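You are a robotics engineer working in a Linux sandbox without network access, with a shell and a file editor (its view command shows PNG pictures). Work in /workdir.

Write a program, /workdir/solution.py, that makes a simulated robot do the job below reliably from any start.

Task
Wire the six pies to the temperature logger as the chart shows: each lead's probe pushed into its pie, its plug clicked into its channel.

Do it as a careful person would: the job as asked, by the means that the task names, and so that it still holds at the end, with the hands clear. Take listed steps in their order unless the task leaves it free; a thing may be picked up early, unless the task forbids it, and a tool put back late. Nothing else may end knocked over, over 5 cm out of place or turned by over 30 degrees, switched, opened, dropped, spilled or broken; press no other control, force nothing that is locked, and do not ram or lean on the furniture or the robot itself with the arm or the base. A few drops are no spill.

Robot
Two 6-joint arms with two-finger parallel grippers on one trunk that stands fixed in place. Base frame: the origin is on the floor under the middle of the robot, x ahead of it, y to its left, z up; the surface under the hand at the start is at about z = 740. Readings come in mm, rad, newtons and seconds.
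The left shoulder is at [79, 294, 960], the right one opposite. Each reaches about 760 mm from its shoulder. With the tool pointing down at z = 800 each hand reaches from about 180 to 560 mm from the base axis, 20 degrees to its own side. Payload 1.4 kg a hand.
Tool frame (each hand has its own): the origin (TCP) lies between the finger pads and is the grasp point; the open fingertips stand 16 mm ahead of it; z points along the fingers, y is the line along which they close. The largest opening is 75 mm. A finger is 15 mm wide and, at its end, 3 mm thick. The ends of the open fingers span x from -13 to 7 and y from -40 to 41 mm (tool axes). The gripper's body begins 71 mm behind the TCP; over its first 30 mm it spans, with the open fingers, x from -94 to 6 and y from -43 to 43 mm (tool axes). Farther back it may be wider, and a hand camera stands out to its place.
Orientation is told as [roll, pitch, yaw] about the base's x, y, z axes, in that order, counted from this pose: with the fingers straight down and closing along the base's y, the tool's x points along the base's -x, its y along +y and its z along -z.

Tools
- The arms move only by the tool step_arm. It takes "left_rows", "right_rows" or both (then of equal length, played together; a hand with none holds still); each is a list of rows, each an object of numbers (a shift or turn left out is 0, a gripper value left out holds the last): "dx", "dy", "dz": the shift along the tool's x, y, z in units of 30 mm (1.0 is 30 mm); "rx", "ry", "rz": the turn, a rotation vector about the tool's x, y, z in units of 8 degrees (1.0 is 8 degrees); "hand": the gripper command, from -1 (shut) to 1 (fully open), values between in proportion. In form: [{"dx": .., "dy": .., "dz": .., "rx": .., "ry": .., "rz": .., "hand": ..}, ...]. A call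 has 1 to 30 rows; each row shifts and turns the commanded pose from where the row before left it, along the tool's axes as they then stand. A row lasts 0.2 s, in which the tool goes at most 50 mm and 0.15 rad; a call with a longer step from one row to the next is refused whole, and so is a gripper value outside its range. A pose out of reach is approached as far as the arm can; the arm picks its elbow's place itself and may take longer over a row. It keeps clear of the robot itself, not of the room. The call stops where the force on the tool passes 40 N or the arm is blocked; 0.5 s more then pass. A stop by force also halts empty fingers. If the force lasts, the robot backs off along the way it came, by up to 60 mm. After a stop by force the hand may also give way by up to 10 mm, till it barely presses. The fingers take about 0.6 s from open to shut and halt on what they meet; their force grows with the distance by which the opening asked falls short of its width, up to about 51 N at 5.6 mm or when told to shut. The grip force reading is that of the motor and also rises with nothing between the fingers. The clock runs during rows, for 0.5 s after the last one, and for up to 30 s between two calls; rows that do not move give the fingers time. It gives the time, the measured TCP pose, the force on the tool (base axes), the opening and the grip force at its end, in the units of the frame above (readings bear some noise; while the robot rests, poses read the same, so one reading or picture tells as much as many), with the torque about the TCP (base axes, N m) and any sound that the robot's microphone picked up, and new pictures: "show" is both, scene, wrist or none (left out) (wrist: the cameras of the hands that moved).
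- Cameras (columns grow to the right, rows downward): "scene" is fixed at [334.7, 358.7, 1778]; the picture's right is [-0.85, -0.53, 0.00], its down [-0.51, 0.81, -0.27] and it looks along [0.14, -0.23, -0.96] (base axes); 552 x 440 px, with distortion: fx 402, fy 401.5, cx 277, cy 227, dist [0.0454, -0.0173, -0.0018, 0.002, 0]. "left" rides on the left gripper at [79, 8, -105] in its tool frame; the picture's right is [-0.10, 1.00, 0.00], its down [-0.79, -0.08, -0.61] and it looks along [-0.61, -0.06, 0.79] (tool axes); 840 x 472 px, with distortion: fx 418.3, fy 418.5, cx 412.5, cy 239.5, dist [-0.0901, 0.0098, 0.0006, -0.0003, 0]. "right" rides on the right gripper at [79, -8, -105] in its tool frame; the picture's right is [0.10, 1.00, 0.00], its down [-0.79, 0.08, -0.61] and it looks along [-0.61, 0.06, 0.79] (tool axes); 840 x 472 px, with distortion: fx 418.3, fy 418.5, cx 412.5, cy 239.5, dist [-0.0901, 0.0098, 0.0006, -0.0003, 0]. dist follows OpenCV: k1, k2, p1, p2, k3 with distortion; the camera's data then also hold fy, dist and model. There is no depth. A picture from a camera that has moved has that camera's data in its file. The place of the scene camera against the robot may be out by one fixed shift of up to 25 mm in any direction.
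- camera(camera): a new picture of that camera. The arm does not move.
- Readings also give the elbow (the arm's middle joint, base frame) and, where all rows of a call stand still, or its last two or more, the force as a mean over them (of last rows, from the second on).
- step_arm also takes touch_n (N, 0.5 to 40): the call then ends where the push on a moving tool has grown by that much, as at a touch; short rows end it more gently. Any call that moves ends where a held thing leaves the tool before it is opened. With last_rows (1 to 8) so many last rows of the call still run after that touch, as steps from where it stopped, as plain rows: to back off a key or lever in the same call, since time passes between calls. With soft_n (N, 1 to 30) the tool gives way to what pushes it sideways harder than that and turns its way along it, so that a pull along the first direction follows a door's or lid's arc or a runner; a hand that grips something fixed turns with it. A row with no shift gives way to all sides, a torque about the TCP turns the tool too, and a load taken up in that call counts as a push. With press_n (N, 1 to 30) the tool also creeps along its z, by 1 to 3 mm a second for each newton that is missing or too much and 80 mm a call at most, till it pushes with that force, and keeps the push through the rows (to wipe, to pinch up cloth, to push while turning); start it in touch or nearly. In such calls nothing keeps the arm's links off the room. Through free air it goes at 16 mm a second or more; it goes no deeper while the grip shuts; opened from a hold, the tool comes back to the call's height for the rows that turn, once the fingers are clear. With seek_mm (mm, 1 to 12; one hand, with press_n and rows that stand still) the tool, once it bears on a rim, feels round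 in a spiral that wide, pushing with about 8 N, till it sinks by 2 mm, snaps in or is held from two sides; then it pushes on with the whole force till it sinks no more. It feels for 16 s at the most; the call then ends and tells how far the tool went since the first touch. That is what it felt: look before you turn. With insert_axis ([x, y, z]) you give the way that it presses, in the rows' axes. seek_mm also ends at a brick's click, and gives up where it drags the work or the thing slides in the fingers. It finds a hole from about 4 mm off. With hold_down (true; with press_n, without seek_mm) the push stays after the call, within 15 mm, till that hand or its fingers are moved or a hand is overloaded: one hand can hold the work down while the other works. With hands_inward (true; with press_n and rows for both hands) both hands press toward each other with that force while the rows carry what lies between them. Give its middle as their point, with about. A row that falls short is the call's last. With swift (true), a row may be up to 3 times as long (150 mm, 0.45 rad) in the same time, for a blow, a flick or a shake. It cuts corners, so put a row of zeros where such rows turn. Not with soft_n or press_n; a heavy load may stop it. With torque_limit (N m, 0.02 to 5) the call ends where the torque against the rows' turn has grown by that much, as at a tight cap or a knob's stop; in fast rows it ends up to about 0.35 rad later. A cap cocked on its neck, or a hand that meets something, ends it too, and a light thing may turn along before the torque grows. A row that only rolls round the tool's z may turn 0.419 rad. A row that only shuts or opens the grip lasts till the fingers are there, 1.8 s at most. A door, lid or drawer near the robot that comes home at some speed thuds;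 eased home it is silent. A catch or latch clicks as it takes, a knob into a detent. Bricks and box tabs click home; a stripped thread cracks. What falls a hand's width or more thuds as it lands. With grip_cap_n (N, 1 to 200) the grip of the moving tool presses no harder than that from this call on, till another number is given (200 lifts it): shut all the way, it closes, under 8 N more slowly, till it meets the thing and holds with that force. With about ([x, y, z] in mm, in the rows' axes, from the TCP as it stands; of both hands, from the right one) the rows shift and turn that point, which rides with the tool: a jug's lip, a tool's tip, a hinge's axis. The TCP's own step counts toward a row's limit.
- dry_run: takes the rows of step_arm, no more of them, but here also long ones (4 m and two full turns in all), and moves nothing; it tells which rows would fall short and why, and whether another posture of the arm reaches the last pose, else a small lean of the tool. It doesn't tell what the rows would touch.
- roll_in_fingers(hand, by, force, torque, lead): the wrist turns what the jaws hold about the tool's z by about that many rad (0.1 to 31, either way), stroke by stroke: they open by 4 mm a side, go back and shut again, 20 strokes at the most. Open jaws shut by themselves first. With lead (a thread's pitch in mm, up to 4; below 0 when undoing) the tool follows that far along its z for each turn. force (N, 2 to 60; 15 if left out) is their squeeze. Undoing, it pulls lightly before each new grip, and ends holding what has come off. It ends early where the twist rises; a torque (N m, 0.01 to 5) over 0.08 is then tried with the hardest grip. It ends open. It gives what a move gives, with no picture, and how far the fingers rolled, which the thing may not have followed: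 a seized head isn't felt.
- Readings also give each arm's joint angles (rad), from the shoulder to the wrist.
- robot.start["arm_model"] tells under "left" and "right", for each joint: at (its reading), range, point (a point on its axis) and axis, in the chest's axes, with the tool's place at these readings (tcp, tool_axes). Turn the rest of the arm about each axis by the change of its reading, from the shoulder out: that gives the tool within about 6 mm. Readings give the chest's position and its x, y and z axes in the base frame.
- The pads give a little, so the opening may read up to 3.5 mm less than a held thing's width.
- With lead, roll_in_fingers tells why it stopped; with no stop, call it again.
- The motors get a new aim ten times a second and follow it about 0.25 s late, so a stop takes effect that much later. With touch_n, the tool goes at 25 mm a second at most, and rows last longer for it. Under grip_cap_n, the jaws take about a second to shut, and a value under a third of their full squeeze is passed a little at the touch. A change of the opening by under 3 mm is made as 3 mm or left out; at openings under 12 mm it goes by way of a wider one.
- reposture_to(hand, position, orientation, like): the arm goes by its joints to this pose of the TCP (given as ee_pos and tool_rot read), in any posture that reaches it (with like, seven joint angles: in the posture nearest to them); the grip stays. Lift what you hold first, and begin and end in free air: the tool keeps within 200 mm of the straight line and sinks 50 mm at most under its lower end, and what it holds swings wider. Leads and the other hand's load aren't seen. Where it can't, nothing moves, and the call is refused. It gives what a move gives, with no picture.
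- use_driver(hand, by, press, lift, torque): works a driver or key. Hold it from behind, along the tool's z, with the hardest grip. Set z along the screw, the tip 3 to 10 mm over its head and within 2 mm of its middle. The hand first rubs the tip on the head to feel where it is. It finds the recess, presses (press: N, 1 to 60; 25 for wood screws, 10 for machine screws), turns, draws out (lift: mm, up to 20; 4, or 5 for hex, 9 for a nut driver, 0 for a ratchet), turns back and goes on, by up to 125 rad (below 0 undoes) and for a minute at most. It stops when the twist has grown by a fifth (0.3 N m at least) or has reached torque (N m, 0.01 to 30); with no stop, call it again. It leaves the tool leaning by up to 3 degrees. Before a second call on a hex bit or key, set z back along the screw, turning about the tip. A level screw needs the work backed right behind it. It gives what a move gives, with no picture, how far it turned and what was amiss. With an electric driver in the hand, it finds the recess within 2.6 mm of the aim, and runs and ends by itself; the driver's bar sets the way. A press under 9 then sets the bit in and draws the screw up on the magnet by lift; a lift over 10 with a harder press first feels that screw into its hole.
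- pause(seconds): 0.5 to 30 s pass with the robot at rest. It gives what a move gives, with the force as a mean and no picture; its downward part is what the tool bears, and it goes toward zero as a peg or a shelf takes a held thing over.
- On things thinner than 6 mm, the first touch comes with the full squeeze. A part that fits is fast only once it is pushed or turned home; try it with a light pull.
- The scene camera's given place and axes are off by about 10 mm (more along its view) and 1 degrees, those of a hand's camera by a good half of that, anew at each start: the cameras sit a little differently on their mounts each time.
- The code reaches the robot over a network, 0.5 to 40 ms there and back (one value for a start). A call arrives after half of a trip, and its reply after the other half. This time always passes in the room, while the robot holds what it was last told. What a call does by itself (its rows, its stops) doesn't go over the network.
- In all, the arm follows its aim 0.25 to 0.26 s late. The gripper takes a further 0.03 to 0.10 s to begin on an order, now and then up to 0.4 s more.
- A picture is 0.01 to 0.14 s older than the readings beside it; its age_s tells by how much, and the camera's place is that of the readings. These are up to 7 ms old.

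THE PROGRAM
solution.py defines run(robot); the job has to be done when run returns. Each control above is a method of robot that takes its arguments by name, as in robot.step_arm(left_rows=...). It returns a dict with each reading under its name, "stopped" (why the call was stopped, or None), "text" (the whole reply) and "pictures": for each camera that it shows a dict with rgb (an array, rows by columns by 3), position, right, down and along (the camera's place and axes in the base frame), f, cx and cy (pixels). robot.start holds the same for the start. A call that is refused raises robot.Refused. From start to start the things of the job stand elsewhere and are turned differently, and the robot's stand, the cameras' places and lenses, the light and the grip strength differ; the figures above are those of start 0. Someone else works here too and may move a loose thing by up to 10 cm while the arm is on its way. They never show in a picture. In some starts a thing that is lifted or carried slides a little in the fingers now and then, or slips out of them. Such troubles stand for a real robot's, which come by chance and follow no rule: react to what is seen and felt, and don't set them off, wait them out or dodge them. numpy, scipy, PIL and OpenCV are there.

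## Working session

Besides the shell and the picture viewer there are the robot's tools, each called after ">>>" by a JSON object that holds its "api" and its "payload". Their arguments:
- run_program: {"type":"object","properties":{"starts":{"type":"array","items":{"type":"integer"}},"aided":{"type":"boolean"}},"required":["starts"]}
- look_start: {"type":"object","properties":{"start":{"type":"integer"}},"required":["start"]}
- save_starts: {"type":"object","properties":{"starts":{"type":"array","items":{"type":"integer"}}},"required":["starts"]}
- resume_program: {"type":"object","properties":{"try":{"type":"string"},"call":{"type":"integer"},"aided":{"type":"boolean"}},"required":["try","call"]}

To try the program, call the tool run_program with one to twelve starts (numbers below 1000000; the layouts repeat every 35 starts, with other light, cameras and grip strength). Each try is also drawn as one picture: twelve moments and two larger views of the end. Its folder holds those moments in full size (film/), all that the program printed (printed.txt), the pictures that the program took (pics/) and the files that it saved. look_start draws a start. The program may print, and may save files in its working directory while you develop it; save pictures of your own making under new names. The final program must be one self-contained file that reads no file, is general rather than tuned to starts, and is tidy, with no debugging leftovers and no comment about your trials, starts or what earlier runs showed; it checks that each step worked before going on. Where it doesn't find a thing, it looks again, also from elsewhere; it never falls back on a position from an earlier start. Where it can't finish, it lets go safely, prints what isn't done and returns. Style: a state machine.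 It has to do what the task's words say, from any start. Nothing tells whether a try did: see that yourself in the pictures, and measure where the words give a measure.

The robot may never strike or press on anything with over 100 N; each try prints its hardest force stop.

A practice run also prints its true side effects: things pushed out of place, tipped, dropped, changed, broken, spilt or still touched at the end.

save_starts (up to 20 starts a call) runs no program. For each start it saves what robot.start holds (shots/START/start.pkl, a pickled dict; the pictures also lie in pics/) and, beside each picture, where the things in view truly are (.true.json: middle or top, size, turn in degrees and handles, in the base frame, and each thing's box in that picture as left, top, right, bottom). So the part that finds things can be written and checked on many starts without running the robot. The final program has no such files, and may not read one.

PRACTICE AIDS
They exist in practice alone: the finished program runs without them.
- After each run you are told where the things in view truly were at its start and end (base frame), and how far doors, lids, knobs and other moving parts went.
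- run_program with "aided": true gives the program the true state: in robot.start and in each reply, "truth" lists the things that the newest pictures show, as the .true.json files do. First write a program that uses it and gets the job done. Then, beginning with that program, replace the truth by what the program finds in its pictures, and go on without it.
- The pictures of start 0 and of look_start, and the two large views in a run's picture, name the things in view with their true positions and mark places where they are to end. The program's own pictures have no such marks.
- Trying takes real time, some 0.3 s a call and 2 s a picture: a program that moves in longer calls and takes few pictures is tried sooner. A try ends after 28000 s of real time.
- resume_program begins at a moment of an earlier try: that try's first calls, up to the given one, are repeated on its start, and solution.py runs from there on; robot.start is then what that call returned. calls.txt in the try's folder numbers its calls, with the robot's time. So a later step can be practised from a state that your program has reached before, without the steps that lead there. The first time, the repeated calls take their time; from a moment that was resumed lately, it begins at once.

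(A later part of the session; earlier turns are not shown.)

```bash
cd /workdir; cat dev/p7_insert.py
```

```text
# ---------------------------------------------------------------- putting an end into its hole

FEELING_FORCE = {"plug": 5.0, "probe": 4.0}
TESTING_FORCE = {"plug": 10.0, "probe": 5.0}
ENTERED = {"plug": 7.5, "probe": 9.0}    # how deep a tip in its hole reads at the least under the testing force
HELD_BY_CATCH = {"plug": 9.0, "probe": 16.0}     # and how deep at the catch
OVER_LEADS = 905                         # height of the TCP at which the fingers clear the leads of standing ends


def upright_pose(held, tip, stance):
    """Pose of the hand that holds an end with its tip at a point.

    A stance is the hand's compass direction and the degrees by which the end leans from upright along it."""
    yaw, lean = np.moveaxis(stance, -1, 0)
    R = leaning(yaw, swing_of(held))
    R = rot(np.radians(lean)[..., None] * R[..., 1]) @ rot(np.cross(turn(R, held.axis), -UP)) @ R
    return tip - turn(R, held.tip), R


def stances(rig, arm, held, index, leans=(0,)):
    """Stances over a hole, and their merit: 1 with ample room, 0 or less with none."""
    hole, offsets = rig.holes[index], np.array(list(itertools.product(range(-40, 41, 10), leans)), float)
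    options = offsets + [heading(hole - arm.base), 0]
    over = lambda height: upright_pose(held, hole + height * UP, options)
    depth = PIN_LENGTH[held.kind]
    q, room = arm.reading_for(*over(-depth - 12))[2:]
    room = np.minimum(room, arm.room(*over(25)))
    gap = hand_clearance(rig, *over(-depth), RELEASE_OPENING)
    cramped = np.clip(.05 - room_from_frame(*arm.pushing(q, -20 * UP, held.tip), arm.side), 0, .15)
    merit = np.minimum(np.minimum((room - .02) / .07, (gap + 8) / 16), 1) - np.abs(offsets) @ [.005, .25]
    return options, np.where(room > .005, merit - 3 * cramped * np.clip(merit, 0, 1), -2)


def plan_swing(rig, arm, held, index):
    """The least swing that will do for a hole, the one that suits it best, and the largest."""
    swings = np.arange(22, 59, 3)
    merit = stances(rig, arm, swung(held, swings[:, None]), index)[1].max(1)
    good = swings[merit > min(.05, merit.max() - .3)]
    least, most = good.min() - 1, good.max() + 1
    wanted = min(max(31, least + 9), least + .45 * (most - least))
    H.log("swings", merit.round(1).tolist(), least, wanted, most)  # dev
    return min(least, wanted - 5), wanted, min(most + 1, max(42, wanted + 7))


def choose_stance(rig, arm, held, index):
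    hole = rig.holes[index]
    options, merit = stances(rig, arm, held, index, leans=(0, -2.5, 2.5, -4.5, 4.5))
    for k in np.argsort(-merit)[:12]:
        H.log("stance", options[k], f"merit {merit[k]:.2f}")  # dev
        heights = 26, -PIN_LENGTH[held.kind] - 15
        if merit[k] > -.8 and arm.reaches(*(upright_pose(held, hole + height * UP, options[k]) for height in heights)):
            return options[k]
    raise Trouble("the hand has no room over the hole")


def hover(rig, arm, colour, held, index):
    """Bring the held end upright over its hole, wherever that is now; the end, the hole's place and the stance."""
    top, moved = rig.tops[index // 6], True
    for _ in range(4):
        hole, stance = rig.holes[index], choose_stance(rig, arm, held, index)
        nearer = hole - 60 * unit((hole - arm.base) * [1, 1, 0])
        over = lambda height: nearest_in_reach(arm, *upright_pose(held, hole + height * UP, stance),
                                               upright_pose(swung(held, 55), nearer + height * UP, stance))
        if rig.standing:
            arm.move(over(80), over(50), over(26))
        else:
            p, R = arm.pose          # a low way drags the lead's other end least
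            arm.move(nearest_in_reach(arm, np.r_[p[:2], over(26)[0][2]], R, over(26)), over(26))
        view = arm.look()
        held = in_hand(view, colour, held, (6, 3, 1, 0, 1), (4, 2.5, 2, .7, 2), trust=.5)
        seen = top.sight(view, index)
        if seen is not None or not moved:
            return held, hole if seen is None else seen, stance
        arm.move(over(80), viewpoint(arm, np.r_[top.pose[:2], top.z], 290, stance[0], 15, ahead=14))
        if not top.track(arm.look()):
            raise Trouble("the %s is not where it was" % top.name)
        moved = norm(rig.holes[index] - hole) > 5
    raise Trouble("the %s keeps moving" % top.name)


def tip_depth(arm, held, hole):
    return hole[2] - held.carried(*arm.pose).tip[2]


def sinks(arm, held, hole):
    """Whether the tip goes on down under a firmer push, as only one in its hole does."""
    before = tip_depth(arm, held, hole)
    for _ in range(2):
        p, R = arm.read_pose
        arm.press((p - 2.5 * UP, R), [-TESTING_FORCE[held.kind] * UP] * 3, held.tip)
        depth = tip_depth(arm, held, hole)
        H.log("sink", f"{depth:.1f}", arm.read_pose[0] - p, arm.force)  # dev
        if arm.rig.snapped or depth > ENTERED[held.kind] - 2 * (depth - before > 3.5):
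            return True
    return False


def stir(arm, held, hole):
    """Lean the tip lightly on the surface and push it round the hole's place in a widening circle; whether it enters."""
    down, tested = -FEELING_FORCE[held.kind] * UP, 2.0
    pose = arm.read_pose[0] + (hole - held.carried(*arm.pose).tip) * [1, 1, 0], arm.read_pose[1]
    for sideways in (np.linspace(1, 2.1, 8), np.linspace(2, 2.7, 8)):
        arm.press(pose, np.vstack([down + sideways[:, None] * about_z(np.arange(0, 360, 45))[..., 0], down]), held.tip)
        depth = tip_depth(arm, held, hole)
        H.log("stir", f"{depth:.1f}", arm.read_pose[0] - pose[0], arm.force)  # dev
        if depth > tested:
            if sinks(arm, held, hole):
                return True
            tested = depth + 1.5
    return False


def enter(rig, arm, colour, held, index, hole, stance):
    """Bring the tip of the held end into its hole; the end in the tool frame, and where the hole is.

    The camera tells least along its line of sight, so that is where further attempts are made."""
    place, surface = hole, None
    over = lambda height: upright_pose(held, hole + height * UP, stance)
    for ahead in (0, -.5, -2.5, 2, -1, -4.5, 4):
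        arm.nudge(*over(13), free=surface is None)
        view = arm.look()
        held = in_hand(view, colour, held, (3, 1, 0, 0, 0), (3, 2, 1, .3, 1), trust=.15)
        seen = rig.tops[index // 6].sight(view, index)
        hole = place = place if seen is None else seen
        H.draw(view, [held.carried(*arm.pose)], "aim", 90, 2, [hole])  # dev
        if surface is not None:
            ray = unit(hole - view.pos)
            hole = hole + ray * np.clip(surface - hole[2], -4, 4) / ray[2] + ahead * unit(ray * [1, 1, 0])
        arm.nudge(*over(4))
        if norm((held.carried(*arm.pose).tip - hole)[:2]) > 1.5:
            arm.nudge(*over(3))
        arm.nudge(*over(-3), free=False)
        H.log("touch", held.carried(*arm.pose).tip - hole, arm.force)  # dev
        if tip_depth(arm, held, hole) > -5 and stir(arm, held, hole):
            return held, hole
        surface = held.carried(*arm.pose).tip[2] + 1.5
        H.draw(arm.look(), [held.carried(*arm.pose)], "miss", 90, 2, [hole])  # dev
        arm.nudge(arm.pose[0] + 8 * UP, arm.pose[1], free=False)
    raise Trouble("the tip does not find its hole")


def push_home(rig, arm, held, hole):
    """Push an entered end straight down, harder and harder, until it snaps in and once more; whether it did."""
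    p, R = arm.read_pose

    def press(force, ahead):
        reply = arm.press((np.r_[p[:2], arm.read_pose[0][2] - ahead], R), [-force * UP] * 3, held.tip)
        H.log("press", force, f"depth {tip_depth(arm, held, hole):.1f}", arm.read_pose[0] - p, arm.force, reply["stopped"], rig.snapped)  # dev
        return reply

    if held.kind == "probe":
        press(4, 6)
    for force in range(8 if held.kind == "probe" else 12, 37, 4):
        last = rig.snapped
        if press(force, 2)["stopped"] or last:
            break
        askew = norm((arm.read_pose[0] - p)[:2]) > 5 + force / 5
        if not rig.snapped and (askew or force >= 16 and tip_depth(arm, held, hole) < HELD_BY_CATCH[held.kind]):
            break
    if force > 16 and arm.force[2] > force / 2:
        press(force / 2, 0)
    press(4, 0)
    arm.relax()
    H.log("press", 0, f"depth {tip_depth(arm, held, hole):.1f}", arm.read_pose[0] - p, arm.force, None, rig.snapped)  # dev
    return rig.snapped


def withdraw(arm):
    """Open the fingers and draw them back along their length, so that they slip out from under any lead."""
    arm.stay(2, opening=RELEASE_OPENING)
    p, R = arm.pose
    drawn = lambda height: nearest_in_reach(arm, p + R[:, 2] * height / R[2, 2], R, (p + height * UP, R))
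    arm.move(drawn(18), step=12)
    arm.move(drawn(45), drawn(OVER_LEADS - p[2]), step=22)


def rise(arm):
    """Take the hand up over the leads, and point the fingers down, so that none stays hanging on them."""
    p, R = arm.pose
    p, R = nearest_in_reach(arm, np.r_[p[:2], max(p[2], OVER_LEADS + 10)], R, home_pose(arm))
    steep = leaning(heading(np.cross(R[:, 1], UP)), 0)
    easy = np.r_[arm.base[:2] + 260 * unit((p - arm.base)[:2]), OVER_LEADS + 10]
    arm.move((p, R), nearest_in_reach(arm, p, steep, (easy, steep)), step=30)


def draw_out(arm):
    """Lift the held end straight up, out of any hole that it is in; whether it came."""
    p, R = arm.pose
    for height in (12, 25, 40):
        arm.nudge(p + height * UP, R, free=False)
        if arm.pose[0][2] - p[2] < height - 11:
            return False
    return True
```

```bash
cd /workdir; cat dev/p8_job.py
```

```text
# ---------------------------------------------------------------- the job

# The chart: each lead's colour, its pie and its channel.
CHART = {"blue": ("A", 5), "black": ("B", 2), "purple": ("C", 6), "red": ("D", 3), "green": ("E", 1), "white": ("F", 4)}
# The leads that are laid out on either side of the tin, from the tin outward.
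LEADS = {"left": ("green", "blue", "red"), "right": ("black", "white", "purple")}


class Task:
    """One end to be put into its hole."""

    def __init__(self, arm, colour, kind):
        self.arm, self.colour, self.kind = arm, colour, kind
        pie, channel = CHART[colour]
        self.hole = "ABCDEF".index(pie) if kind == "probe" else 5 + channel
        self.partner = None                  # the lead's other end
        self.done = False
        self.failures = 0

    def __str__(self):
        return "the %s %s" % (self.colour, self.kind)


class Job:
    """The state machine. Each state is a method that returns the name of the next one."""

    TRIES = 4
    AFTER_TROUBLE = {"survey": "finish", "release": "retreat", "recover": "retreat", "retreat": "choose",
                     "inspect": "finish", "finish": None}

    def __init__(self, robot):
        self.rig = Rig(robot)
        self.tasks = []
        self.state = "survey"
        self.task = self.arm = self.end = self.held = self.landing = self.stance = self.hole = None

    def run(self):
        while self.state:
            H.state(self)  # dev
            try:
                self.state = getattr(self, self.state)()
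            except (Trouble, self.rig.robot.Refused) as trouble:
                print("%s: %s" % (self.state, trouble))
                H.log("TROUBLE", trouble)  # dev
                self.state = self.AFTER_TROUBLE.get(self.state, "recover")

    def survey(self):
        rig = self.rig
        survey(rig)
        across = np.r_[PIE_GRID[:, 1], SOCKET_ROW[:, 1]]
        for arm in sorted(rig.arms, key=lambda arm: arm.side * rig.tin[1]):
            for colour in LEADS[arm.name]:
                probe, plug = Task(arm, colour, "probe"), Task(arm, colour, "plug")
                probe.partner, plug.partner = plug, probe
                self.tasks += sorted((probe, plug), key=lambda task: -arm.side * across[task.hole])
        # A lead that starts in the middle of the tin has the longest way over it, and so goes first.
        self.tasks.sort(key=lambda task: min(-task.arm.side * across[end.hole] for end in (task, task.partner)) < 0)
        return "choose"

    def choose(self):
        waiting = [task for task in self.tasks if task.hole not in self.rig.standing and task.failures < self.TRIES]
        if not waiting:
            return "inspect"
        self.task = min(waiting, key=lambda task: task.failures // 2)
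        if self.arm not in (None, self.task.arm):
            go_home(self.rig, self.arm)
        self.arm, self.held, self.rig.snapped = self.task.arm, None, False
        return "seek"

    def seek(self):
        task, arm = self.task, self.arm
        last = task.partner.hole in self.rig.standing
        out = min(230 + 75 * LEADS[arm.name].index(task.colour), 280 if last else 400)
        hint = np.array([380, self.rig.tin[1] + arm.side * out, AXIS_Z])
        kinds = (task.kind,) if last else (task.kind, task.partner.kind)
        self.end = seek(self.rig, arm, task.colour, kinds, hint)
        return "approach"

    def approach(self):
        self.end, *self.landing = approach(self.rig, self.arm, self.task.colour, self.end)
        return "pick"

    def pick(self):
        self.held = pick(self.arm, self.task.colour, self.end, *self.landing)
        return "swing"

    def swing(self):
        rig, arm, task = self.rig, self.arm, self.task
        swings = plan_swing(rig, arm, self.held, task.hole)
        tether = rig.holes[task.partner.hole] + 42 * UP if task.partner.hole in rig.standing else None
        meet(rig, arm, self.held, tether)
        self.held = pivot(rig, arm, task.colour, self.held, *swings)
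        part(rig, arm)
        return "hover"

    def hover(self):
        self.held, self.hole, self.stance = hover(self.rig, self.arm, self.task.colour, self.held, self.task.hole)
        return "enter"

    def enter(self):
        task, self.rig.snapped = self.task, False
        self.held, self.hole = enter(self.rig, self.arm, task.colour, self.held, task.hole, self.hole, self.stance)
        return "push"

    def push(self):
        for _ in range(3):
            if push_home(self.rig, self.arm, self.held, self.hole):
                return "release"
            loosen(self.arm)                 # this lets the end line up with its hole
            self.arm.stay(opening=0, grip_cap_n=FULL_GRIP)
        raise Trouble("%s does not snap in" % self.task)

    def release(self):
        self.task.done, self.held = self.rig.snapped, None
        self.rig.standing.add(self.task.hole)
        withdraw(self.arm)
        H.draw(self.arm.look(), [], "left", sc=1)  # dev
        rise(self.arm)
        return "choose"

    def recover(self):
        """Lay down what the hand holds, or leave it where it is if it is fast in its hole."""
        rig, arm, task = self.rig, self.arm, self.task
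        task.failures += 1
        H.draw(arm.look(), [], "trouble", sc=1)  # dev
        arm.relax()
        if abs(rig.other(arm).pose[0][1] - home_pose(rig.other(arm))[0][1]) > 40:
            part(rig, arm)
        if self.held is None or not holding(arm):
            return "retreat"
        arm.stay(opening=0, grip_cap_n=FULL_GRIP)
        entered = norm(self.held.carried(*arm.pose).along(PIN_LENGTH[task.kind] / 2) - rig.holes[task.hole]) < 18
        if entered and (rig.snapped or not draw_out(arm)):
            arm.relax()
            return "release"
        rise(arm)
        set_down(rig, arm, self.held, self.end.grip)
        return "retreat"

    def retreat(self):
        """Take both hands home, open, and see whether tin and logger are still in their places."""
        rig, arm = self.rig, self.arm
        arm.relax()
        arm.stay(2, opening=max(arm.width, RELEASE_OPENING))
        rise(arm)
        go_home(rig)
        look_over(rig)
        return "choose"

    def inspect(self):
        """See that no end has come out again."""
        go_home(self.rig)
        empty = look_over(self.rig)
        self.rig.standing -= empty
        for task in self.tasks:
            if task.hole in empty:
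                task.done, task.failures = False, task.failures + 1
        return "choose" if empty else "finish"

    def finish(self):
        left = [str(task) for task in self.tasks if not task.done] if self.tasks else ["all of the wiring"]
        print("not done: " + ", ".join(left) if left else "all six pies are wired")
        go_home(self.rig)


def run(robot):
    robot = H.wrap(robot)  # dev
    Job(robot).run()
```

```bash
cd /workdir; cat dev/p2_arm.py
```

```text
# ---------------------------------------------------------------- the arms

STIFFNESS = np.array([80.0, 80, 80, 12, 10, 10])                 # of the joints, N m/rad
STICKING = np.radians([.22, .33, .18, .25, .2, .25])              # how far each joint trails its aim
# The controller keeps these spheres round the left hand (centre in its tool frame, radius) out of these boxes.
HAND_SPHERES = np.array([[76, 14, -132, 46], [-30, 20, -65, 75], [-30, -20, -65, 75], [-12, 49, -187, 28],
                         [-12, -49, -187, 28], [4, 38, -4, 34], [4, -38, -4, 34]], float)
FRAME_BOXES = np.array([[[-500, -420, 0], [142, 420, 845]], [[-500, 266, 0], [89, 334, 983]]], float)


class Trouble(Exception):
    """A step did not work."""


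def room_from_frame(p, R, side):
    """How far a hand stays from the robot's own frame, with 200 mm counted like a radian of a joint's room."""
    mirror = [1, side, 1]
    centres = (p[..., None, :] + (HAND_SPHERES[:, :3] * mirror) @ inverse(R)) * mirror
    gaps = np.minimum(*(box_distance(centres, *box) for box in FRAME_BOXES)) - HAND_SPHERES[:, 3]
    return (gaps.min(-1) - 4) / 200


class Arm:
    """One arm. Poses (p, R) are true ones; read and commanded poses are in the motors' terms."""

    def __init__(self, rig, name):
        start = rig.robot.start
        self.rig, self.name = rig, name
        self.side = 1 if name == "left" else -1
        self.kin = Kinematics(start["arm_model"][name], np.array(start["chest position"]))
        self.base = self.kin.points[0]
        self.errors = Errors(Errors.MEAN.copy())
        self.direction = np.zeros(6)
        self.turning_point = None
        self.sag = np.zeros(6)
        self.read(start)
        self.commanded, self.in_step = self.read_pose, True     # in_step: whether the commanded pose is known exactly
        camera = View(start["pictures"][name])
        p, R = self.read_pose
        self.mount = (camera.pos - p) @ R, R.T @ camera.R
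        self.wood = wood_colour(camera.rgb)
        self.fingertips = []          # (point in the tool frame, pixel)
        self.sightings = []           # views in which holes were measured

    def read(self, reply):
        name = self.name
        self.q = np.array(reply[name + "_joint angles"])[self.kin.used]
        R = Rotation.from_euler("xyz", reply[name + "_tool_rot"]).as_matrix() @ FINGERS_DOWN
        self.read_pose = np.array(reply[name + "_ee_pos"], float), R
        self.force = np.array(reply[name + "_force"], float)
        self.torque = np.array(reply[name + "_ft_torque"], float)
        self.width, self.squeeze = reply[name + "_width"], reply[name + "_gripper_force"]
        if self.turning_point is None:
            self.turning_point = self.q
        travel = self.q - self.turning_point
        self.direction = np.clip(self.direction + np.where(np.abs(travel) > .004, travel / .006, 0), -1, 1)
        self.turning_point = np.where(np.abs(travel) > .004, self.q, self.turning_point)

    @property
    def pose(self):
        return self.errors.correct(Posture(self.kin, self.q, self.direction), *self.read_pose)

    @property
    def camera_mount(self):
        """The camera's true place and axes in the tool frame."""
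        return self.errors.mounted(*self.mount)

    def reading_for(self, p, R):
        """Pose to command, joint angles and room to the limits for true poses."""
        aim_p, aim_R, q = np.asarray(p, float), R, self.q
        for _ in range(3):
            q, _ = self.kin.solve(aim_p, aim_R, q)
            direction = np.clip(self.direction + (q - self.q) / .006, -1, 1)
            true_p, true_R = self.errors.correct(Posture(self.kin, q, direction), aim_p, aim_R)
            aim_p, aim_R = aim_p + p - true_p, R @ inverse(true_R) @ aim_R
        q, room = self.kin.solve(aim_p, aim_R, q)
        return aim_p, aim_R, q, np.minimum(room, room_from_frame(aim_p, aim_R, self.side))

    def room(self, p, R):
        return self.reading_for(p, R)[3]

    def accepts(self, poses):
        """Whether the controller would take the tool through some poses to command."""
        commanded = self.commanded
        rows = self.rows(poses)
        self.commanded = commanded
        return "fall short" not in self.rig.robot.dry_run(**{self.name + "_rows": rows})["text"]

    def reaches(self, *poses):
        return self.accepts([self.reading_for(*pose)[:2] for pose in poses])

    def path(self, waypoints, step=44.0):
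        """Poses to command, a row apart, through true waypoints: straight, or by the joints where they must."""
        poses, (p0, R0), q0 = [], self.commanded, self.q
        for p, R in waypoints:
            p1, R1, q1, room = self.reading_for(p, R)
            if room < 0:
                raise Trouble("a pose is out of the %s arm's reach" % self.name)
            swing = rotvec(R0.T @ R1)
            n = max(1, int(np.ceil(max(norm(p1 - p0) / step, norm(swing) / min(.13, step / 150)))))
            share = np.arange(1, n + 1)[:, None] / n
            ps, Rs = p0 + share * (p1 - p0), R0 @ rot(share * swing)
            if n > 2 and self.kin.solve(ps, Rs, q0 + share * (q1 - q0))[1].min() < .005:
                share = np.arange(1, 2 * n + 1)[:, None] / (2 * n)
                ps, Rs = self.kin.forward(q0 + share * (q1 - q0))[:2]
                ps[-1], Rs[-1] = p1, R1
            poses += zip(ps, Rs)
            p0, R0, q0 = p1, R1, q1
        return poses

    def in_short_steps(self, poses):
        """The poses to command, with more between them where a row would be too long."""
        steps = []
        for (p0, R0), (p1, R1) in zip([self.commanded] + poses, poses):
            swing = rotvec(R0.T @ R1)
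            n = int(max(norm(p1 - p0) / 46, norm(swing) / .14)) + 1
            steps += [(p0 + k / n * (p1 - p0), R0 @ rot(k / n * swing)) for k in range(1, n + 1)]
        return steps

    def rows(self, poses, opening=None):
        """Rows of step_arm that lead through poses to command."""
        rows = []
        for p, R in poses:
            p0, R0 = self.commanded
            values = np.r_[(p - p0) @ R0 / 30, np.degrees(rotvec(R0.T @ R)) / 8]
            rows.append(dict(zip(("dx", "dy", "dz", "rx", "ry", "rz"), map(float, values))))
            if opening is not None:
                rows[-1]["hand"] = 2 * opening / FULL_OPENING - 1
            self.commanded = p, R
        return rows

    def move(self, *waypoints, step=44.0, opening=None, **options):
        return self.rig.drive({self: self.path(waypoints, step)}, opening, **options)

    def get_in_step(self):
        """Command the present aim outright, so that the rows start from a known one again."""
        p, R = self.commanded
        angles = Rotation.from_matrix(R @ FINGERS_DOWN).as_euler("xyz")
        like = np.insert(self.q, 2, 0)
        self.read(self.rig.robot.reposture_to(hand=self.name, position=p.tolist(), orientation=angles.tolist(), like=like.tolist()))
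        self.in_step = True
        H.log("in step", self.name, self.read_pose[0] - p)  # dev

    def joints_for(self, pose):
        return self.kin.solve(*pose, self.q)[0]

    def learn_sag(self, way, trust):
        """Note how far the joints hang from their aims, having last moved the given way (-1 to 1)."""
        trailing = self.joints_for(self.commanded) - self.joints_for(self.read_pose)
        self.sag = self.sag + trust * (trailing - STICKING * way - self.sag)

    def reading_near(self, p, R):
        """The pose that will be read at a true pose nearby."""
        now_p, now_R = self.pose
        return self.read_pose[0] + p - now_p, R @ now_R.T @ self.read_pose[1]

    def nudge(self, p, R, free=True, step=10.0):
        """A short move to a true pose that allows for the joints' sag and friction."""
        q, goal = self.joints_for(self.read_pose), self.joints_for(self.reading_near(p, R))
        way = np.sign(goal - q) * (np.abs(goal - q) > .0005)
        distance = norm(p - self.pose[0])
        if distance > 60:
            raise Trouble("the %s arm has not followed its commands" % self.name)
        shares = np.r_[np.linspace(0, 1, 2 + int(distance / step))[1:], 1]
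        aims = q + shares[:, None] * (goal - q) + self.sag + STICKING * way
        reply = self.rig.drive({self: list(zip(*self.kin.forward(aims)[:2]))}, contact=True)
        if free and not reply["stopped"]:
            self.learn_sag(way, .5 * np.abs(way))
        H.log("nudge", self.name, f"asked {distance:.1f} left", p - self.pose[0], "F", self.force)  # dev
        return reply

    def settle(self, p, R, tolerance=.6, rounds=3):
        """Bring the tool close to a true pose nearby."""
        for _ in range(rounds):
            if norm(self.pose[0] - p) > tolerance:
                self.nudge(p, R)

    def pushing(self, q, force, point, wrist=1.0):
        """The pose to command for a push at a point of the tool, at joint angles q; the wrist does this share of its part."""
        p, R, points, axes = self.kin.forward(q)
        torques = turn(np.cross(axes, ((p + turn(R, point))[..., None, :] - points) / 1000), force)
        return self.kin.forward(q + self.sag + torques / STIFFNESS * np.repeat([1, wrist], 3))[:2]

    def press(self, read_pose, forces, point=np.zeros(3)):
        """Command the tool to stay at a read pose and push with one force after the other.

        Such a command lies far beyond the tool, and must not be one that the controller would cut short."""
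        q = self.joints_for(read_pose)
        for wrist in (1, .85, .7, .5, .25):
            poses = list(zip(*self.pushing(q, np.asarray(forces), point, wrist)))
            if not np.any(forces) or self.accepts(poses):
                if wrist < 1: H.log("wrist", wrist)  # dev
                return self.rig.drive({self: poses}, contact=True)
        raise Trouble("the %s arm has no room to push" % self.name)

    def relax(self):
        """Stop pushing on whatever the tool touches."""
        self.press(self.read_pose, np.zeros((2, 3)))
        if norm(self.force) > 10:
            self.get_in_step()

    def stay(self, rows=1, opening=None, **options):
        return self.rig.drive({self: [self.commanded] * rows}, opening, contact=True, **options)

    def view(self, picture):
        view = View(picture)
        view.arm, view.q, view.direction = self, self.q, self.direction
        view.width, view.read_pose = self.width, (view.pos, view.R)
        view.wood, view.mount = self.wood, self.camera_mount
        self.locate(view)
        return view

    def locate(self, view):
        posture = Posture(self.kin, view.q, view.direction)
        view.pos, view.R = self.errors.correct(posture, *self.errors.mounted(*view.read_pose))

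    def look(self):
        reply = self.rig.robot.camera(camera=self.name)
        view = self.view(reply["pictures"][self.name])
        H.seen(view)  # dev
        return view

    def measure_fingertips(self, view):
        p, R = self.camera_mount
        for sign in (-1, 1):
            point = (FINGERTIP + [0, view.width / 2, 0]) * [1, sign, 1]
            pixel = find_fingertip(view.rgb, view.pixels((point - p) @ R))
            if pixel is not None:
                self.fingertips.append((point, pixel))


class Rig:
    """Both arms, and the tin and the logger by which they are calibrated."""

    def __init__(self, robot):
        self.robot = robot
        self.arms = self.left, self.right = Arm(self, "left"), Arm(self, "right")
        self.lens = View(robot.start["pictures"]["left"])
        self.tin = self.logger = None        # x, y, yaw
        self.tops = None
        self.standing = set()                # the holes in which ends stand
        self.snapped = False                 # whether a snap has been heard since this was cleared

    def other(self, arm):
        return self.right if arm is self.left else self.left

    def drive(self, paths, opening=None, contact=False, **options):
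        """Play paths of one or both arms; the last call's reply. A stop is Trouble unless contact is meant."""
        before = {arm: arm.commanded for arm in paths}
        paths = {arm: arm.in_short_steps(path) for arm, path in paths.items()}
        count = max(map(len, paths.values()))
        for first in range(0, count, 30):
            rows = {arm.name + "_rows": arm.rows((path + path[-1:] * count)[first:min(first + 30, count)], opening)
                    for arm, path in paths.items()}
            reply = self.robot.step_arm(**rows, **options)
            for arm in self.arms:
                arm.read(reply)
            self.snapped |= "snap" in reply["text"]
            if reply["stopped"]:
                break
        for arm, path in paths.items():
            (p, R), (aim_p, aim_R) = arm.read_pose, arm.commanded
            if reply["stopped"] or not contact and max(norm(p - aim_p), 220 * norm(rotvec(R.T @ aim_R))) > 20:
                H.log("RESYNC", arm.name, reply["stopped"], p - aim_p)  # dev
                arm.commanded, arm.in_step, arm.sag = arm.read_pose, False, arm.sag * bool(reply["stopped"])
            elif not contact:
                way = np.tanh((arm.joints_for(path[-1]) - arm.joints_for(([before[arm]] + path)[-2])) / STICKING)
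                arm.learn_sag(way, float(np.abs(way).max() > .5))
        if reply["stopped"] and not contact:
            raise Trouble(reply["stopped"])
        return reply

    @property
    def holes(self):
        """Pies A to F, then sockets 1 to 6."""
        return self.holes_at(self.tin, self.logger)

    @staticmethod
    def holes_at(tin, logger):
        return np.vstack([placed(PIE_GRID, tin, PIE_Z), placed(SOCKET_ROW, logger, SOCKET_Z)])

    def boxes(self):
        """Pose, lowest and highest corner of the tin, its pies, the logger and the chart behind it."""
        return [(self.tin, [-96, -128, TABLE_Z], [81, 128, 777]), (self.tin, [-74, -115, 777], [74, 115, 795]),
                (self.logger, [-30, -123, TABLE_Z], [60, 123, SOCKET_Z]), (self.logger, [85, -165, TABLE_Z], [150, 165, 950])]

    def clearance(self, points):
        """Distance of points from the boxes and the standing ends; below 0 inside them."""
        distances = []
        for hole in self.holes[list(self.standing)]:
            offset = points - hole
            offset[..., 2] = np.maximum(offset[..., 2] - 42, 0)
            distances.append(norm(offset) - BODY_RADIUS)
        for pose, low, high in self.boxes():
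            distances.append(box_distance((points - [pose[0], pose[1], 0]) @ about_z(pose[2]), low, high))
        return np.min(distances, 0)

    def calibrate(self):
        """Fit both arms' errors and the places of tin and logger to everything that was measured."""
        size = len(Errors.MEAN)
        data = []
        for arm in self.arms:
            views = arm.sightings
            seen = [(i, k, uv) for i, view in enumerate(views) for k, uv in view.holes.items()]
            stack = lambda get: np.array([get(view) for view in views])
            posture = Posture(arm.kin, stack(lambda v: v.q), stack(lambda v: v.direction)) if views else None
            data.append((posture, stack(lambda v: v.read_pose[0]), stack(lambda v: v.read_pose[1]),
                         [np.array(c) for c in zip(*seen)], [np.array(c) for c in zip(*arm.fingertips)]))
        places = np.r_[self.tin, self.logger]

        def misfit(x, which):
            posture, p, R, seen, tips = data[which]
            scaled = x[6 + which * size:][:size]
            errors, parts = Errors(Errors.MEAN + scaled * Errors.SPREAD), [np.zeros((0, 2))]
            if seen:
                p, R = errors.correct(posture, *errors.mounted(p, R))
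                index, hole, uv = seen
                points = self.holes_at(x[:3], x[3:6])[hole]
                parts.append((self.lens.pixels(turn(inverse(R[index]), points - p[index])) - uv) / .7)
            if tips:
                p, R = errors.mounted(*self.arms[which].mount)
                parts.append((self.lens.pixels((tips[0] - p) @ R) - tips[1]) / .5)
            r = np.vstack(parts).ravel()
            return np.r_[r / (1 + r * r / 16) ** .25, scaled]

        x = np.concatenate([places] + [(arm.errors.values - Errors.MEAN) / Errors.SPREAD for arm in self.arms])
        for _ in range(6):
            normal, gradient = np.diag(np.r_[np.full(6, 1e-3), np.zeros(2 * size)]), np.zeros(len(x))
            for which in (0, 1):
                free = np.r_[:6, 6 + which * size:6 + (which + 1) * size]
                r = misfit(x, which)
                J = np.array([misfit(x + 1e-3 * (np.arange(len(x)) == k), which) - r for k in free]) / 1e-3
                normal[np.ix_(free, free)] += J @ J.T
                gradient[free] += J @ r
            step = np.linalg.solve(normal, gradient)
            x = x - step
            if np.abs(step).max() < .05:
                break
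        self.tin, self.logger = x[:3], x[3:6]
        for which, arm in enumerate(self.arms):
            arm.errors = Errors(Errors.MEAN + x[6 + which * size:][:size] * Errors.SPREAD)
            for view in arm.sightings:
                arm.locate(view)

    def fit_view(self, view, points, pixels, spread=(30, 6)):
        """Correct a view's pose by known points; the largest misfit in pixels."""
        p, R = view.pos, view.R

        def misfit(x):
            view.pos, view.R = p + x[:3], rot(np.radians(x[3:])) @ R
            return np.r_[(view.project(points) - pixels).ravel() / .3, x / np.repeat(spread, 3)]

        misfit(least_squares(misfit, np.zeros(6)).x)
        return norm(view.project(points) - pixels).max()

    def identify_holes(self, view, reach=12.0, warp=.06):
        """Set view.holes = {index in self.holes: pixel} for the holes that the view shows."""
        holes = self.holes
        pixels = [find_holes(view, "pie", self.tin, (85 + reach, 115 + reach)),
                  find_holes(view, "socket", self.logger, (45 + reach, 110 + reach))]
        view.holes = {}
        for first, found, z in ((0, pixels[0], PIE_Z), (6, pixels[1], SOCKET_Z)):
            if len(found) >= 2:
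                pairs = match_pattern(holes[first:first + 6], view.on_plane(found, z), reach, warp, 3 + 30 * warp)
                if len(pairs) >= 3:
                    view.holes.update({first + k: found[j] for k, j in pairs.items()})
                    self.fit_view(view, holes[list(view.holes)], np.array(list(view.holes.values())))
                    reach = min(reach, 14)
        return view.holes
```

```bash
cd /workdir; cat dev/p5_pick.py dev/p6_pivot.py
```

```text
# ---------------------------------------------------------------- finding and picking up an end

GRIP = np.array([-.4, 0, 16 - BODY_RADIUS])      # where the axis of a held end passes between the pads
LIGHT_GRIP, FULL_GRIP = 3, 200
RELEASE_OPENING = 22
SEEMS_FARTHER = 2.0                              # by how much blur makes a held end look too far from the camera


def holding(arm):
    return 8.5 < arm.width < 13.5


def hand_points(width):
    """Points all over a gripper and its camera, in the tool frame."""
    parts = hand_parts(width) + [box_corners((58, -25, -130), (100, 25, -90))]
    share = np.linspace(0, .5, 4)[:, None, None, None]
    points = np.vstack([(share * part[:, None] + (1 - share) * part[None]).reshape(-1, 3) for part in parts])
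    return points[np.unique(np.round(points / 4), axis=0, return_index=True)[1]]


def hand_clearance(rig, p, R, opening):
    return rig.clearance(p[..., None, :] + hand_points(opening) @ inverse(R)).min(-1)


def ends_in_view(rig, arm, colour, kinds, middle, half):
    furniture = [placed(box_corners(low, high), pose, 0) for pose, low, high in rig.boxes()]
    view = arm.look()
    ends = lying_ends(Sight(view, colour, furniture + own_hand(view)), kinds, middle, half)
    H.log("ends", colour, *[f"| {e.kind} {e.middle} {heading(-e.axis):.0f} q{e.quality:.2f} s{e.score:.2f} l{e.lead:.2f} f{e.filled:.2f} {e.sure}" for e in ends])  # dev
    H.draw(view, ends, "ends", sc=1)  # dev
    return ends


def seek(rig, arm, colour, kinds, hint):
    """Look the table over, beginning at hint, for an end of the first of the kinds that still lie on it."""
    places = [np.array([x, rig.tin[1] + arm.side * y, AXIS_Z]) for x, y in
              ((370, 220), (380, 340), (490, 270), (270, 280), (470, 420), (300, 420), (250, 180), (540, 180))]
    places.sort(key=lambda place: norm(place - hint) + 1e3 * (norm(place - hint) < 60))
    doubtful = []
    for place in [hint] + places:
        arm.move(viewpoint(arm, place, 330, 0, 0, ahead=3), opening=FULL_OPENING)
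        ends = ends_in_view(rig, arm, colour, kinds, place, (200, 250))
        for end in sorted(ends, key=lambda end: end.kind != kinds[0])[:2]:
            if end.kind == kinds[0] or not end.sure:
                arm.move(viewpoint(arm, end.middle, 280, np.clip(heading(-end.axis), -60, 60), 0, ahead=9))
                for close in ends_in_view(rig, arm, colour, kinds, end.middle, (75, 75)):
                    if close.kind == kinds[0] and close.score > .7:
                        alike = [other for other in doubtful if norm(other.tip - close.tip) < 12]
                        if close.sure or len(alike) > 1:
                            return close
                        doubtful.append(close)
    if not doubtful:
        raise Trouble("the %s %s is not found" % (colour, kinds[0]))
    return max(doubtful, key=lambda end: end.score + end.lead)


def grasp_pose(end, tilt, roll, height=0.0, aside=0.0):
    R = rot(np.multiply.outer(np.radians(roll), end.axis)) @ leaning(heading(-end.axis), tilt)
    return end.grip + R @ ([0, aside, -height] - GRIP), R


def plan_grasp(rig, arm, end):
    """Tilt and roll with which the hand reaches a lying end clear of tin and logger; None if there are none."""
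    leans = np.array(list(itertools.product((0, 8, 16, 24, -10), (0, 7, -7, 14, -14, 20, -20))), float)
    tilt, roll = leans.T
    room = np.minimum(*(arm.room(*grasp_pose(end, tilt, roll, height)) for height in (-8, 50)))
    gap = hand_clearance(rig, *grasp_pose(end, tilt, roll), 22)
    cost = np.abs(roll) + .4 * np.abs(tilt) + 5 * np.maximum(0, 5 - gap) + 200 * np.maximum(0, .1 - room) + 1e3 * (room < .01)
    for k in np.argsort(cost)[:12]:
        H.log("grasp plan", leans[k], f"gap {gap[k]:.0f} room {room[k]:.2f} cost {cost[k]:.0f}")  # dev
        if cost[k] < 100 and arm.reaches(*(grasp_pose(end, *leans[k], height) for height in (50, -12))):
            return leans[k]
    return None


def refit(view, colour, end, spans, table=None):
    """A lying end as a new picture shows it, and that picture's Sight; table is its height, once it has been felt."""
    sight = Sight(view, colour, own_hand(view))
    lying = end.kind, view.on_plane(view.project(end.middle), (table or TABLE_Z) + BODY_RADIUS), heading(end.axis)
    place = level_end(*lying)
    found = sight.refine(place, sight.search(place, spans)[0], np.full(3, 9.0))
    was_pitched = end.axis[2] < 0
    if found.quality < .82 and (was_pitched or table is None):
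        place = pitched_end(*lying, view.pos)
        pitched = sight.refine(place, sight.search(place, spans + (2,))[0], np.full(4, 9.0))
        H.log(f"level q{found.quality:.2f} pitched {-pitched.axis[2] * 57:.0f} q{pitched.quality:.2f}")  # dev
        if pitched.axis[2] < -.12 and pitched.quality > found.quality + (.03 if was_pitched else .08):
            found = pitched
    H.log("refit", found.middle - end.middle, f"{heading(-found.axis):.1f} q{found.quality:.2f} seen{found.seen:.2f}")  # dev
    H.draw(view, [found], "refit", 100)  # dev
    if found.quality < .25:
        raise Trouble("the %s %s has moved" % (colour, end.kind))
    return found, sight


def bare_beside(sight, end):
    """How far the table is bare on either side of the place where a lying end is gripped."""
    across, reaches = np.arange(7.5, 19), []
    for sign in (-1, 1):
        points = end.grip + np.arange(-5, 8)[:, None, None] * end.axis + sign * across[:, None] * np.cross(end.axis, UP)
        points[..., 2] = TABLE_Z + 3
        clutter = sight.view.sample(points, (1 - sight.bare) * sight.shown)[0].mean(0)
        reaches.append(across[np.argmax(np.r_[clutter[:-1] > .3, True])])
    return np.array(reaches)


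def in_hand(view, colour, held, spans, spread, trust=0.0, known=None):
    """The held end, in the tool frame, as its hand's camera shows it.

    Its size tells its distance only roughly, so that gets the given trust. For the rest the end
    keeps its expected distance or, if a known direction is given, its expected place along that."""
    view = in_tool_frame(view)
    sight, place = Sight(view, colour, own_hand(view)), near_held(held)
    found = sight.refine(place, sight.search(place, spans)[0], np.array(spread))
    H.draw(view, [found], "hand", 100)  # dev
    if not holding(view) or found.quality < .2:
        raise Trouble("the %s %s is not in the fingers" % (colour, held.kind))
    ray = unit(found.tip - view.pos)
    known = ray if known is None else known
    farther = (found.grip - held.grip) @ known / (ray @ known)
    found.front = found.front - ray * ((1 - trust) * farther + trust * SEEMS_FARTHER)
    H.log("in hand", found.grip, f"swing {swing_of(found):.1f} skew {found.axis[1] * 57:.1f} farther {farther:.1f} q{found.quality:.2f} seen{found.seen:.2f} w{view.width} needle {sight.needle(found, 17, 30):.2f}")  # dev
    return found


def lower_to_table(arm, p, R, depths):
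    """Go down along the fingers past a pose until they bear on the table; its height by the arm's reckoning."""
    for depth in depths:
        arm.nudge(p + depth * R[:, 2], R, free=depth < 0)
        if depth > 0 and arm.pose[0][2] - p[2] + depth > 2 and arm.force[2] > 1.5:
            break
    p, R = arm.pose
    return p[2] + np.min(np.vstack(hand_parts(arm.width)[:2]) @ R[2])


def approach(rig, arm, colour, end):
    """Bring the hand over a lying end; the end, the hand's lean, and how far the table is bare beside it."""
    lean = plan_grasp(rig, arm, end)
    if lean is None:
        raise Trouble("the %s %s lies where the hand cannot take it" % (colour, end.kind))
    p, R = grasp_pose(end, *lean, 50)
    above = np.r_[p[:2], max(p[2], arm.pose[0][2] - 25)]
    arm.move(*(nearest_in_reach(arm, point, R, (p, R)) for point in (above, p + 14 * end.axis)), opening=34)
    end, sight = refit(arm.look(), colour, end, (8, 8, 2))
    return end, lean, bare_beside(sight, end)


def pick(arm, colour, end, lean, bare):
    """Take a lying end by the rear of its body; the end in the tool frame."""
    gaps = np.clip(bare - 5, 4.5, 11)
    gaps = np.maximum(gaps, np.minimum(bare - 5, 20 - gaps[::-1]))
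    aside, slack = (gaps[1] - gaps[0]) / 2, np.clip(gaps.min() - 7, 1.5, 3)
    over = lambda height: grasp_pose(end, *lean, height, aside)
    lifted = lambda: end.grip[2] - end.middle[2] + end.raised
    H.log("landing", bare, gaps)  # dev
    arm.move(over(14), step=15, opening=max(gaps.sum(), 14))
    end = refit(arm.look(), colour, end, (3, 3, 1))[0]
    arm.nudge(*over(9))
    depths = (-3, 3, 7, 11)
    for again in (True, True, False):
        table = lower_to_table(arm, *over(-lifted()), depths)
        end = refit(arm.look(), colour, end, (4, 4, 1), table)[0]
        p, R = arm.pose
        miss = (end.grip - p) @ R - GRIP + [0, aside, 0]
        H.log("at table", miss, f"table {table:.1f} lifted {lifted():.1f}")  # dev
        if not again or lifted() > 3 or abs(miss[0]) < 1.5 and abs(miss[1]) < slack + 1:
            break
        arm.nudge(*over(2 + max(miss[2], 0)), free=False)
        depths = (3, 7)
    if lifted() > 3:
        arm.settle(*over(0), tolerance=1.2, rounds=2)
    p, R = arm.pose
    arm.stay(opening=0, grip_cap_n=FULL_GRIP)
    H.log("gripped", arm.width)  # dev
    if not holding(arm):
        raise Trouble("the fingers did not close on the %s %s alone" % (colour, end.kind))
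    arm.move(over(20), nearest_in_reach(arm, p + 90 * UP, R, home_pose(arm)), step=20)
    axis = unit(end.axis @ R * [1, 0, 1])
    held = End(end.kind, (end.grip - p) @ R * [1, 0, 1] + GRIP_TO_FRONT[end.kind] * axis, axis)
    return in_hand(arm.look(), colour, held, (6, 0, 1, 0, 1), (9, 2, 2, .5, 2), known=unit(np.cross(axis, [0, 1, 0])))


def set_down(rig, arm, held, near):
    """Lay the held end on open table near a place, letting it swing level about its tip in a light grip."""
    spots = near * [1, 1, 0] + np.array([[x, arm.side * y, TABLE_Z] for x in range(-60, 121, 30) for y in range(-60, 121, 30)])
    cost = norm(spots - near) + 4 * np.maximum(75 - rig.clearance(spots), 0) + 4 * np.maximum(rig.tin[0] - 30 - spots[:, 0], 0)
    spot = spots[cost.argmin()]
    tilts = np.clip(swing_of(held) - 90, -15, 0) + np.arange(0, 41, 10)
    Rs = leaning(heading(spot - arm.base) / 2, tilts)
    k = np.argmax(np.minimum(arm.room(spot + 90 * UP, Rs), arm.room(spot, Rs)) > .04)
    R, level = Rs[k], swung(held, 90 + tilts[k])
    tip = spot + R @ (level.tip - level.grip)
    p = tip - R @ held.tip
    above = nearest_in_reach(arm, np.r_[p[:2], 900], R, home_pose(arm))
    arm.move(above, (np.r_[p[:2], max(p[2], TABLE_Z + 16) + 20], R))
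    arm.stay(opening=0, grip_cap_n=LIGHT_GRIP)
    for share in np.linspace(0, 1, 6):
        end = swung(held, swing_of(held) + share * (swing_of(level) - swing_of(held)))
        p = tip - R @ end.tip
        arm.nudge(np.r_[p[:2], max(p[2], TABLE_Z + 16)], R, free=False)
        if arm.force[2] > 9:
            break
    arm.relax()
    arm.stay(2, opening=RELEASE_OPENING)
    arm.move((arm.pose[0] + 30 * UP, R), above, step=25)


# ---------------------------------------------------------------- swinging an end in the fingers
#
# An end is picked up crosswise to the fingers, but it goes in upright. The other hand's
# fingertip swings it in a light grip; its swing is the angle from the fingers to its pin.

PUSHING_EDGE = np.array([6.0, 0, 5])     # the point of the shut fingers that bears on the pin
LEVER = 8.0                              # how far ahead of the body it bears
FACING = 50                              # the swing at which the pin lies flat on those fingers


def swing_of(held):
    return np.degrees(np.arctan2(held.axis[..., 0], held.axis[..., 2]))


def swung(held, swing):
    axis = about_y(swing) @ UP
    return End(held.kind, held.grip + GRIP_TO_FRONT[held.kind] * axis, axis)


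def pusher_pose(holder, meeting, held, swing, lead=0.0, back=0.0):
    """Pose of the other hand whose fingers hold the pin at a swing; lead is added along its push."""
    push, along = about_y(FACING) @ [-1, 0, 0], np.array([0.0, holder.side, 0])
    R = np.c_[push, np.cross(along, push), along]
    contact = swung(held, swing).front + about_y(swing) @ [PIN_RADIUS[held.kind] - lead, 0, LEVER]
    return meeting[0] + meeting[1] @ (contact - R @ (PUSHING_EDGE + [0, 0, back])), meeting[1] @ R


def plan_meeting(rig, holder, held, tether):
    """A pose of the holding hand, beside the tin, at which both arms have room and the lead stays slack."""
    pusher, s = rig.other(holder), holder.side
    options = np.array(list(itertools.product((-10, -50, 30), (190, 160, 130, 90), (35, 45, 25), (20, 10, 30))), float)
    dx, dy, yaw, tilt = options.T
    p = np.c_[rig.tin[0] + dx, rig.tin[1] + s * dy, np.full(len(dx), 935)]
    R = rot(np.radians(-20 * s) * about_z(-s * yaw)[..., 0]) @ leaning(-s * yaw, tilt)
    room = holder.room(p, R)
    for swing, lead, back in ((120, 0, 80), (120, 0, 0), (25, 20, 0)):
        room = np.minimum(room, pusher.room(*pusher_pose(holder, (p, R), held, swing, lead, back)))
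    cost = np.abs(options - options[0]) @ [3e-4, 4e-4, 6e-4, 6e-4] - np.minimum(room, .2)
    if tether is not None:
        cost += .003 * np.maximum(norm(p - tether) - 290, 0)
    best = cost.argmin()
    H.log("meeting", options[best], f"room {room[best]:.2f}")  # dev
    return p[best], R[best]


def watch(holder, colour, held, shift, least, most):
    """The held end as the other hand's camera sees it, within shift of its place and between two swings."""
    view = holder.rig.other(holder).look()
    p, R = holder.pose
    view.pos, view.R = (view.pos - p) @ R, R.T @ view.R
    sight, place = Sight(view, colour, back=13), near_held(swung(held, (least + most) / 2))
    x = 2 * sight.search(lambda x: place(2 * x), (shift // 2, shift // 2, 0, int(most - least) // 8 + 1, 0))[0]
    x = x + sight.search(lambda dx: place(x + dx), (2, 2, 0, 3, 0))[0]
    found = sight.refine(place, x, np.array([20, 20, .5, 50, .3]))
    H.log("watch", found.grip, f"swing {swing_of(found):.1f} q{found.quality:.2f} seen{found.seen:.2f} w{holder.width}")  # dev
    H.draw(view, [found], "watch", 90, 1)  # dev
    if found.quality < .25 or not holding(holder):
        raise Trouble("the held %s %s is not seen from the side" % (colour, held.kind))
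    return found


def loosen(arm):
    for _ in range(3):
        arm.stay(opening=0, grip_cap_n=LIGHT_GRIP)
        if arm.squeeze < 13:
            return
        arm.stay(2, opening=0, grip_cap_n=FULL_GRIP)
    raise Trouble("the grip does not loosen")


def meet(rig, holder, held, tether):
    """Bring the held end and the other hand's shut fingers near each other."""
    pusher = rig.other(holder)
    meeting = plan_meeting(rig, holder, held, tether)
    p, R = holder.pose
    raised = nearest_in_reach(holder, np.r_[p[:2], max(p[2], 890)], R, meeting)
    waiting = pusher_pose(holder, meeting, held, 120, back=130)
    rig.drive({holder: holder.path([raised, meeting]),
               pusher: pusher.path([nearest_in_reach(pusher, *waiting, pusher_pose(holder, meeting, held, 120))])}, 0)


def pivot(rig, holder, colour, held, least, wanted, most):
    """Swing the held end toward wanted, till it is under most; the end in the tool frame."""
    pusher, meeting = rig.other(holder), holder.pose
    swing = swing_of(held)
    pose = lambda end, swing, lead=0, back=0: pusher_pose(holder, meeting, end, swing, lead, back)
    pusher.move(pose(held, swing + 30, back=50), pose(held, swing + 30), step=25)
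    seen = first = watch(holder, colour, held, 8, swing - 28, swing + 14)
    swing, lead = swing_of(seen), 8.0
    for _ in range(3):
        pusher.nudge(*pose(first, swing + 8))
        loosen(holder)
        for _ in range(8):
            aim = max(wanted, swing - 35, least + .35 * (swing - least))
            pusher.nudge(*pose(first, aim, lead), free=False)
            seen = watch(holder, colour, seen, 4, aim - 22, swing + 4)
            swing = swing_of(seen)
            lever = ((pusher.pose[0] + pusher.pose[1] @ PUSHING_EDGE - holder.pose[0]) @ holder.pose[1] - seen.front) @ seen.axis  # dev
            H.log(f"aim {aim:.0f} lead {lead:.1f} lever {lever:.1f} slid", seen.grip - first.grip, pusher.force, holder.squeeze)  # dev
            if swing < min(wanted + 5, most):
                break
            lead += np.clip(.6 * np.radians(swing - aim) * GRIP_TO_FRONT[held.kind], -7, 6)
        holder.stay(opening=0, grip_cap_n=FULL_GRIP)
        pusher.nudge(*pose(first, swing + 25), free=False)
        seen = watch(holder, colour, seen, 4, swing - 8, swing + 12)
        swing = swing_of(seen)
        if swing < most + 1.5:
            break
    slid = (seen.grip - first.grip) * [1, 0, .5]
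    return swung(End(held.kind, held.front + slid, held.axis), swing)


def part(rig, holder):
    """Take the other hand away from the held end and home."""
    pusher = rig.other(holder)
    p, R = pusher.pose
    pusher.move(nearest_in_reach(pusher, p - 70 * R[:, 2] + 15 * UP, R, home_pose(pusher)), home_pose(pusher))
```

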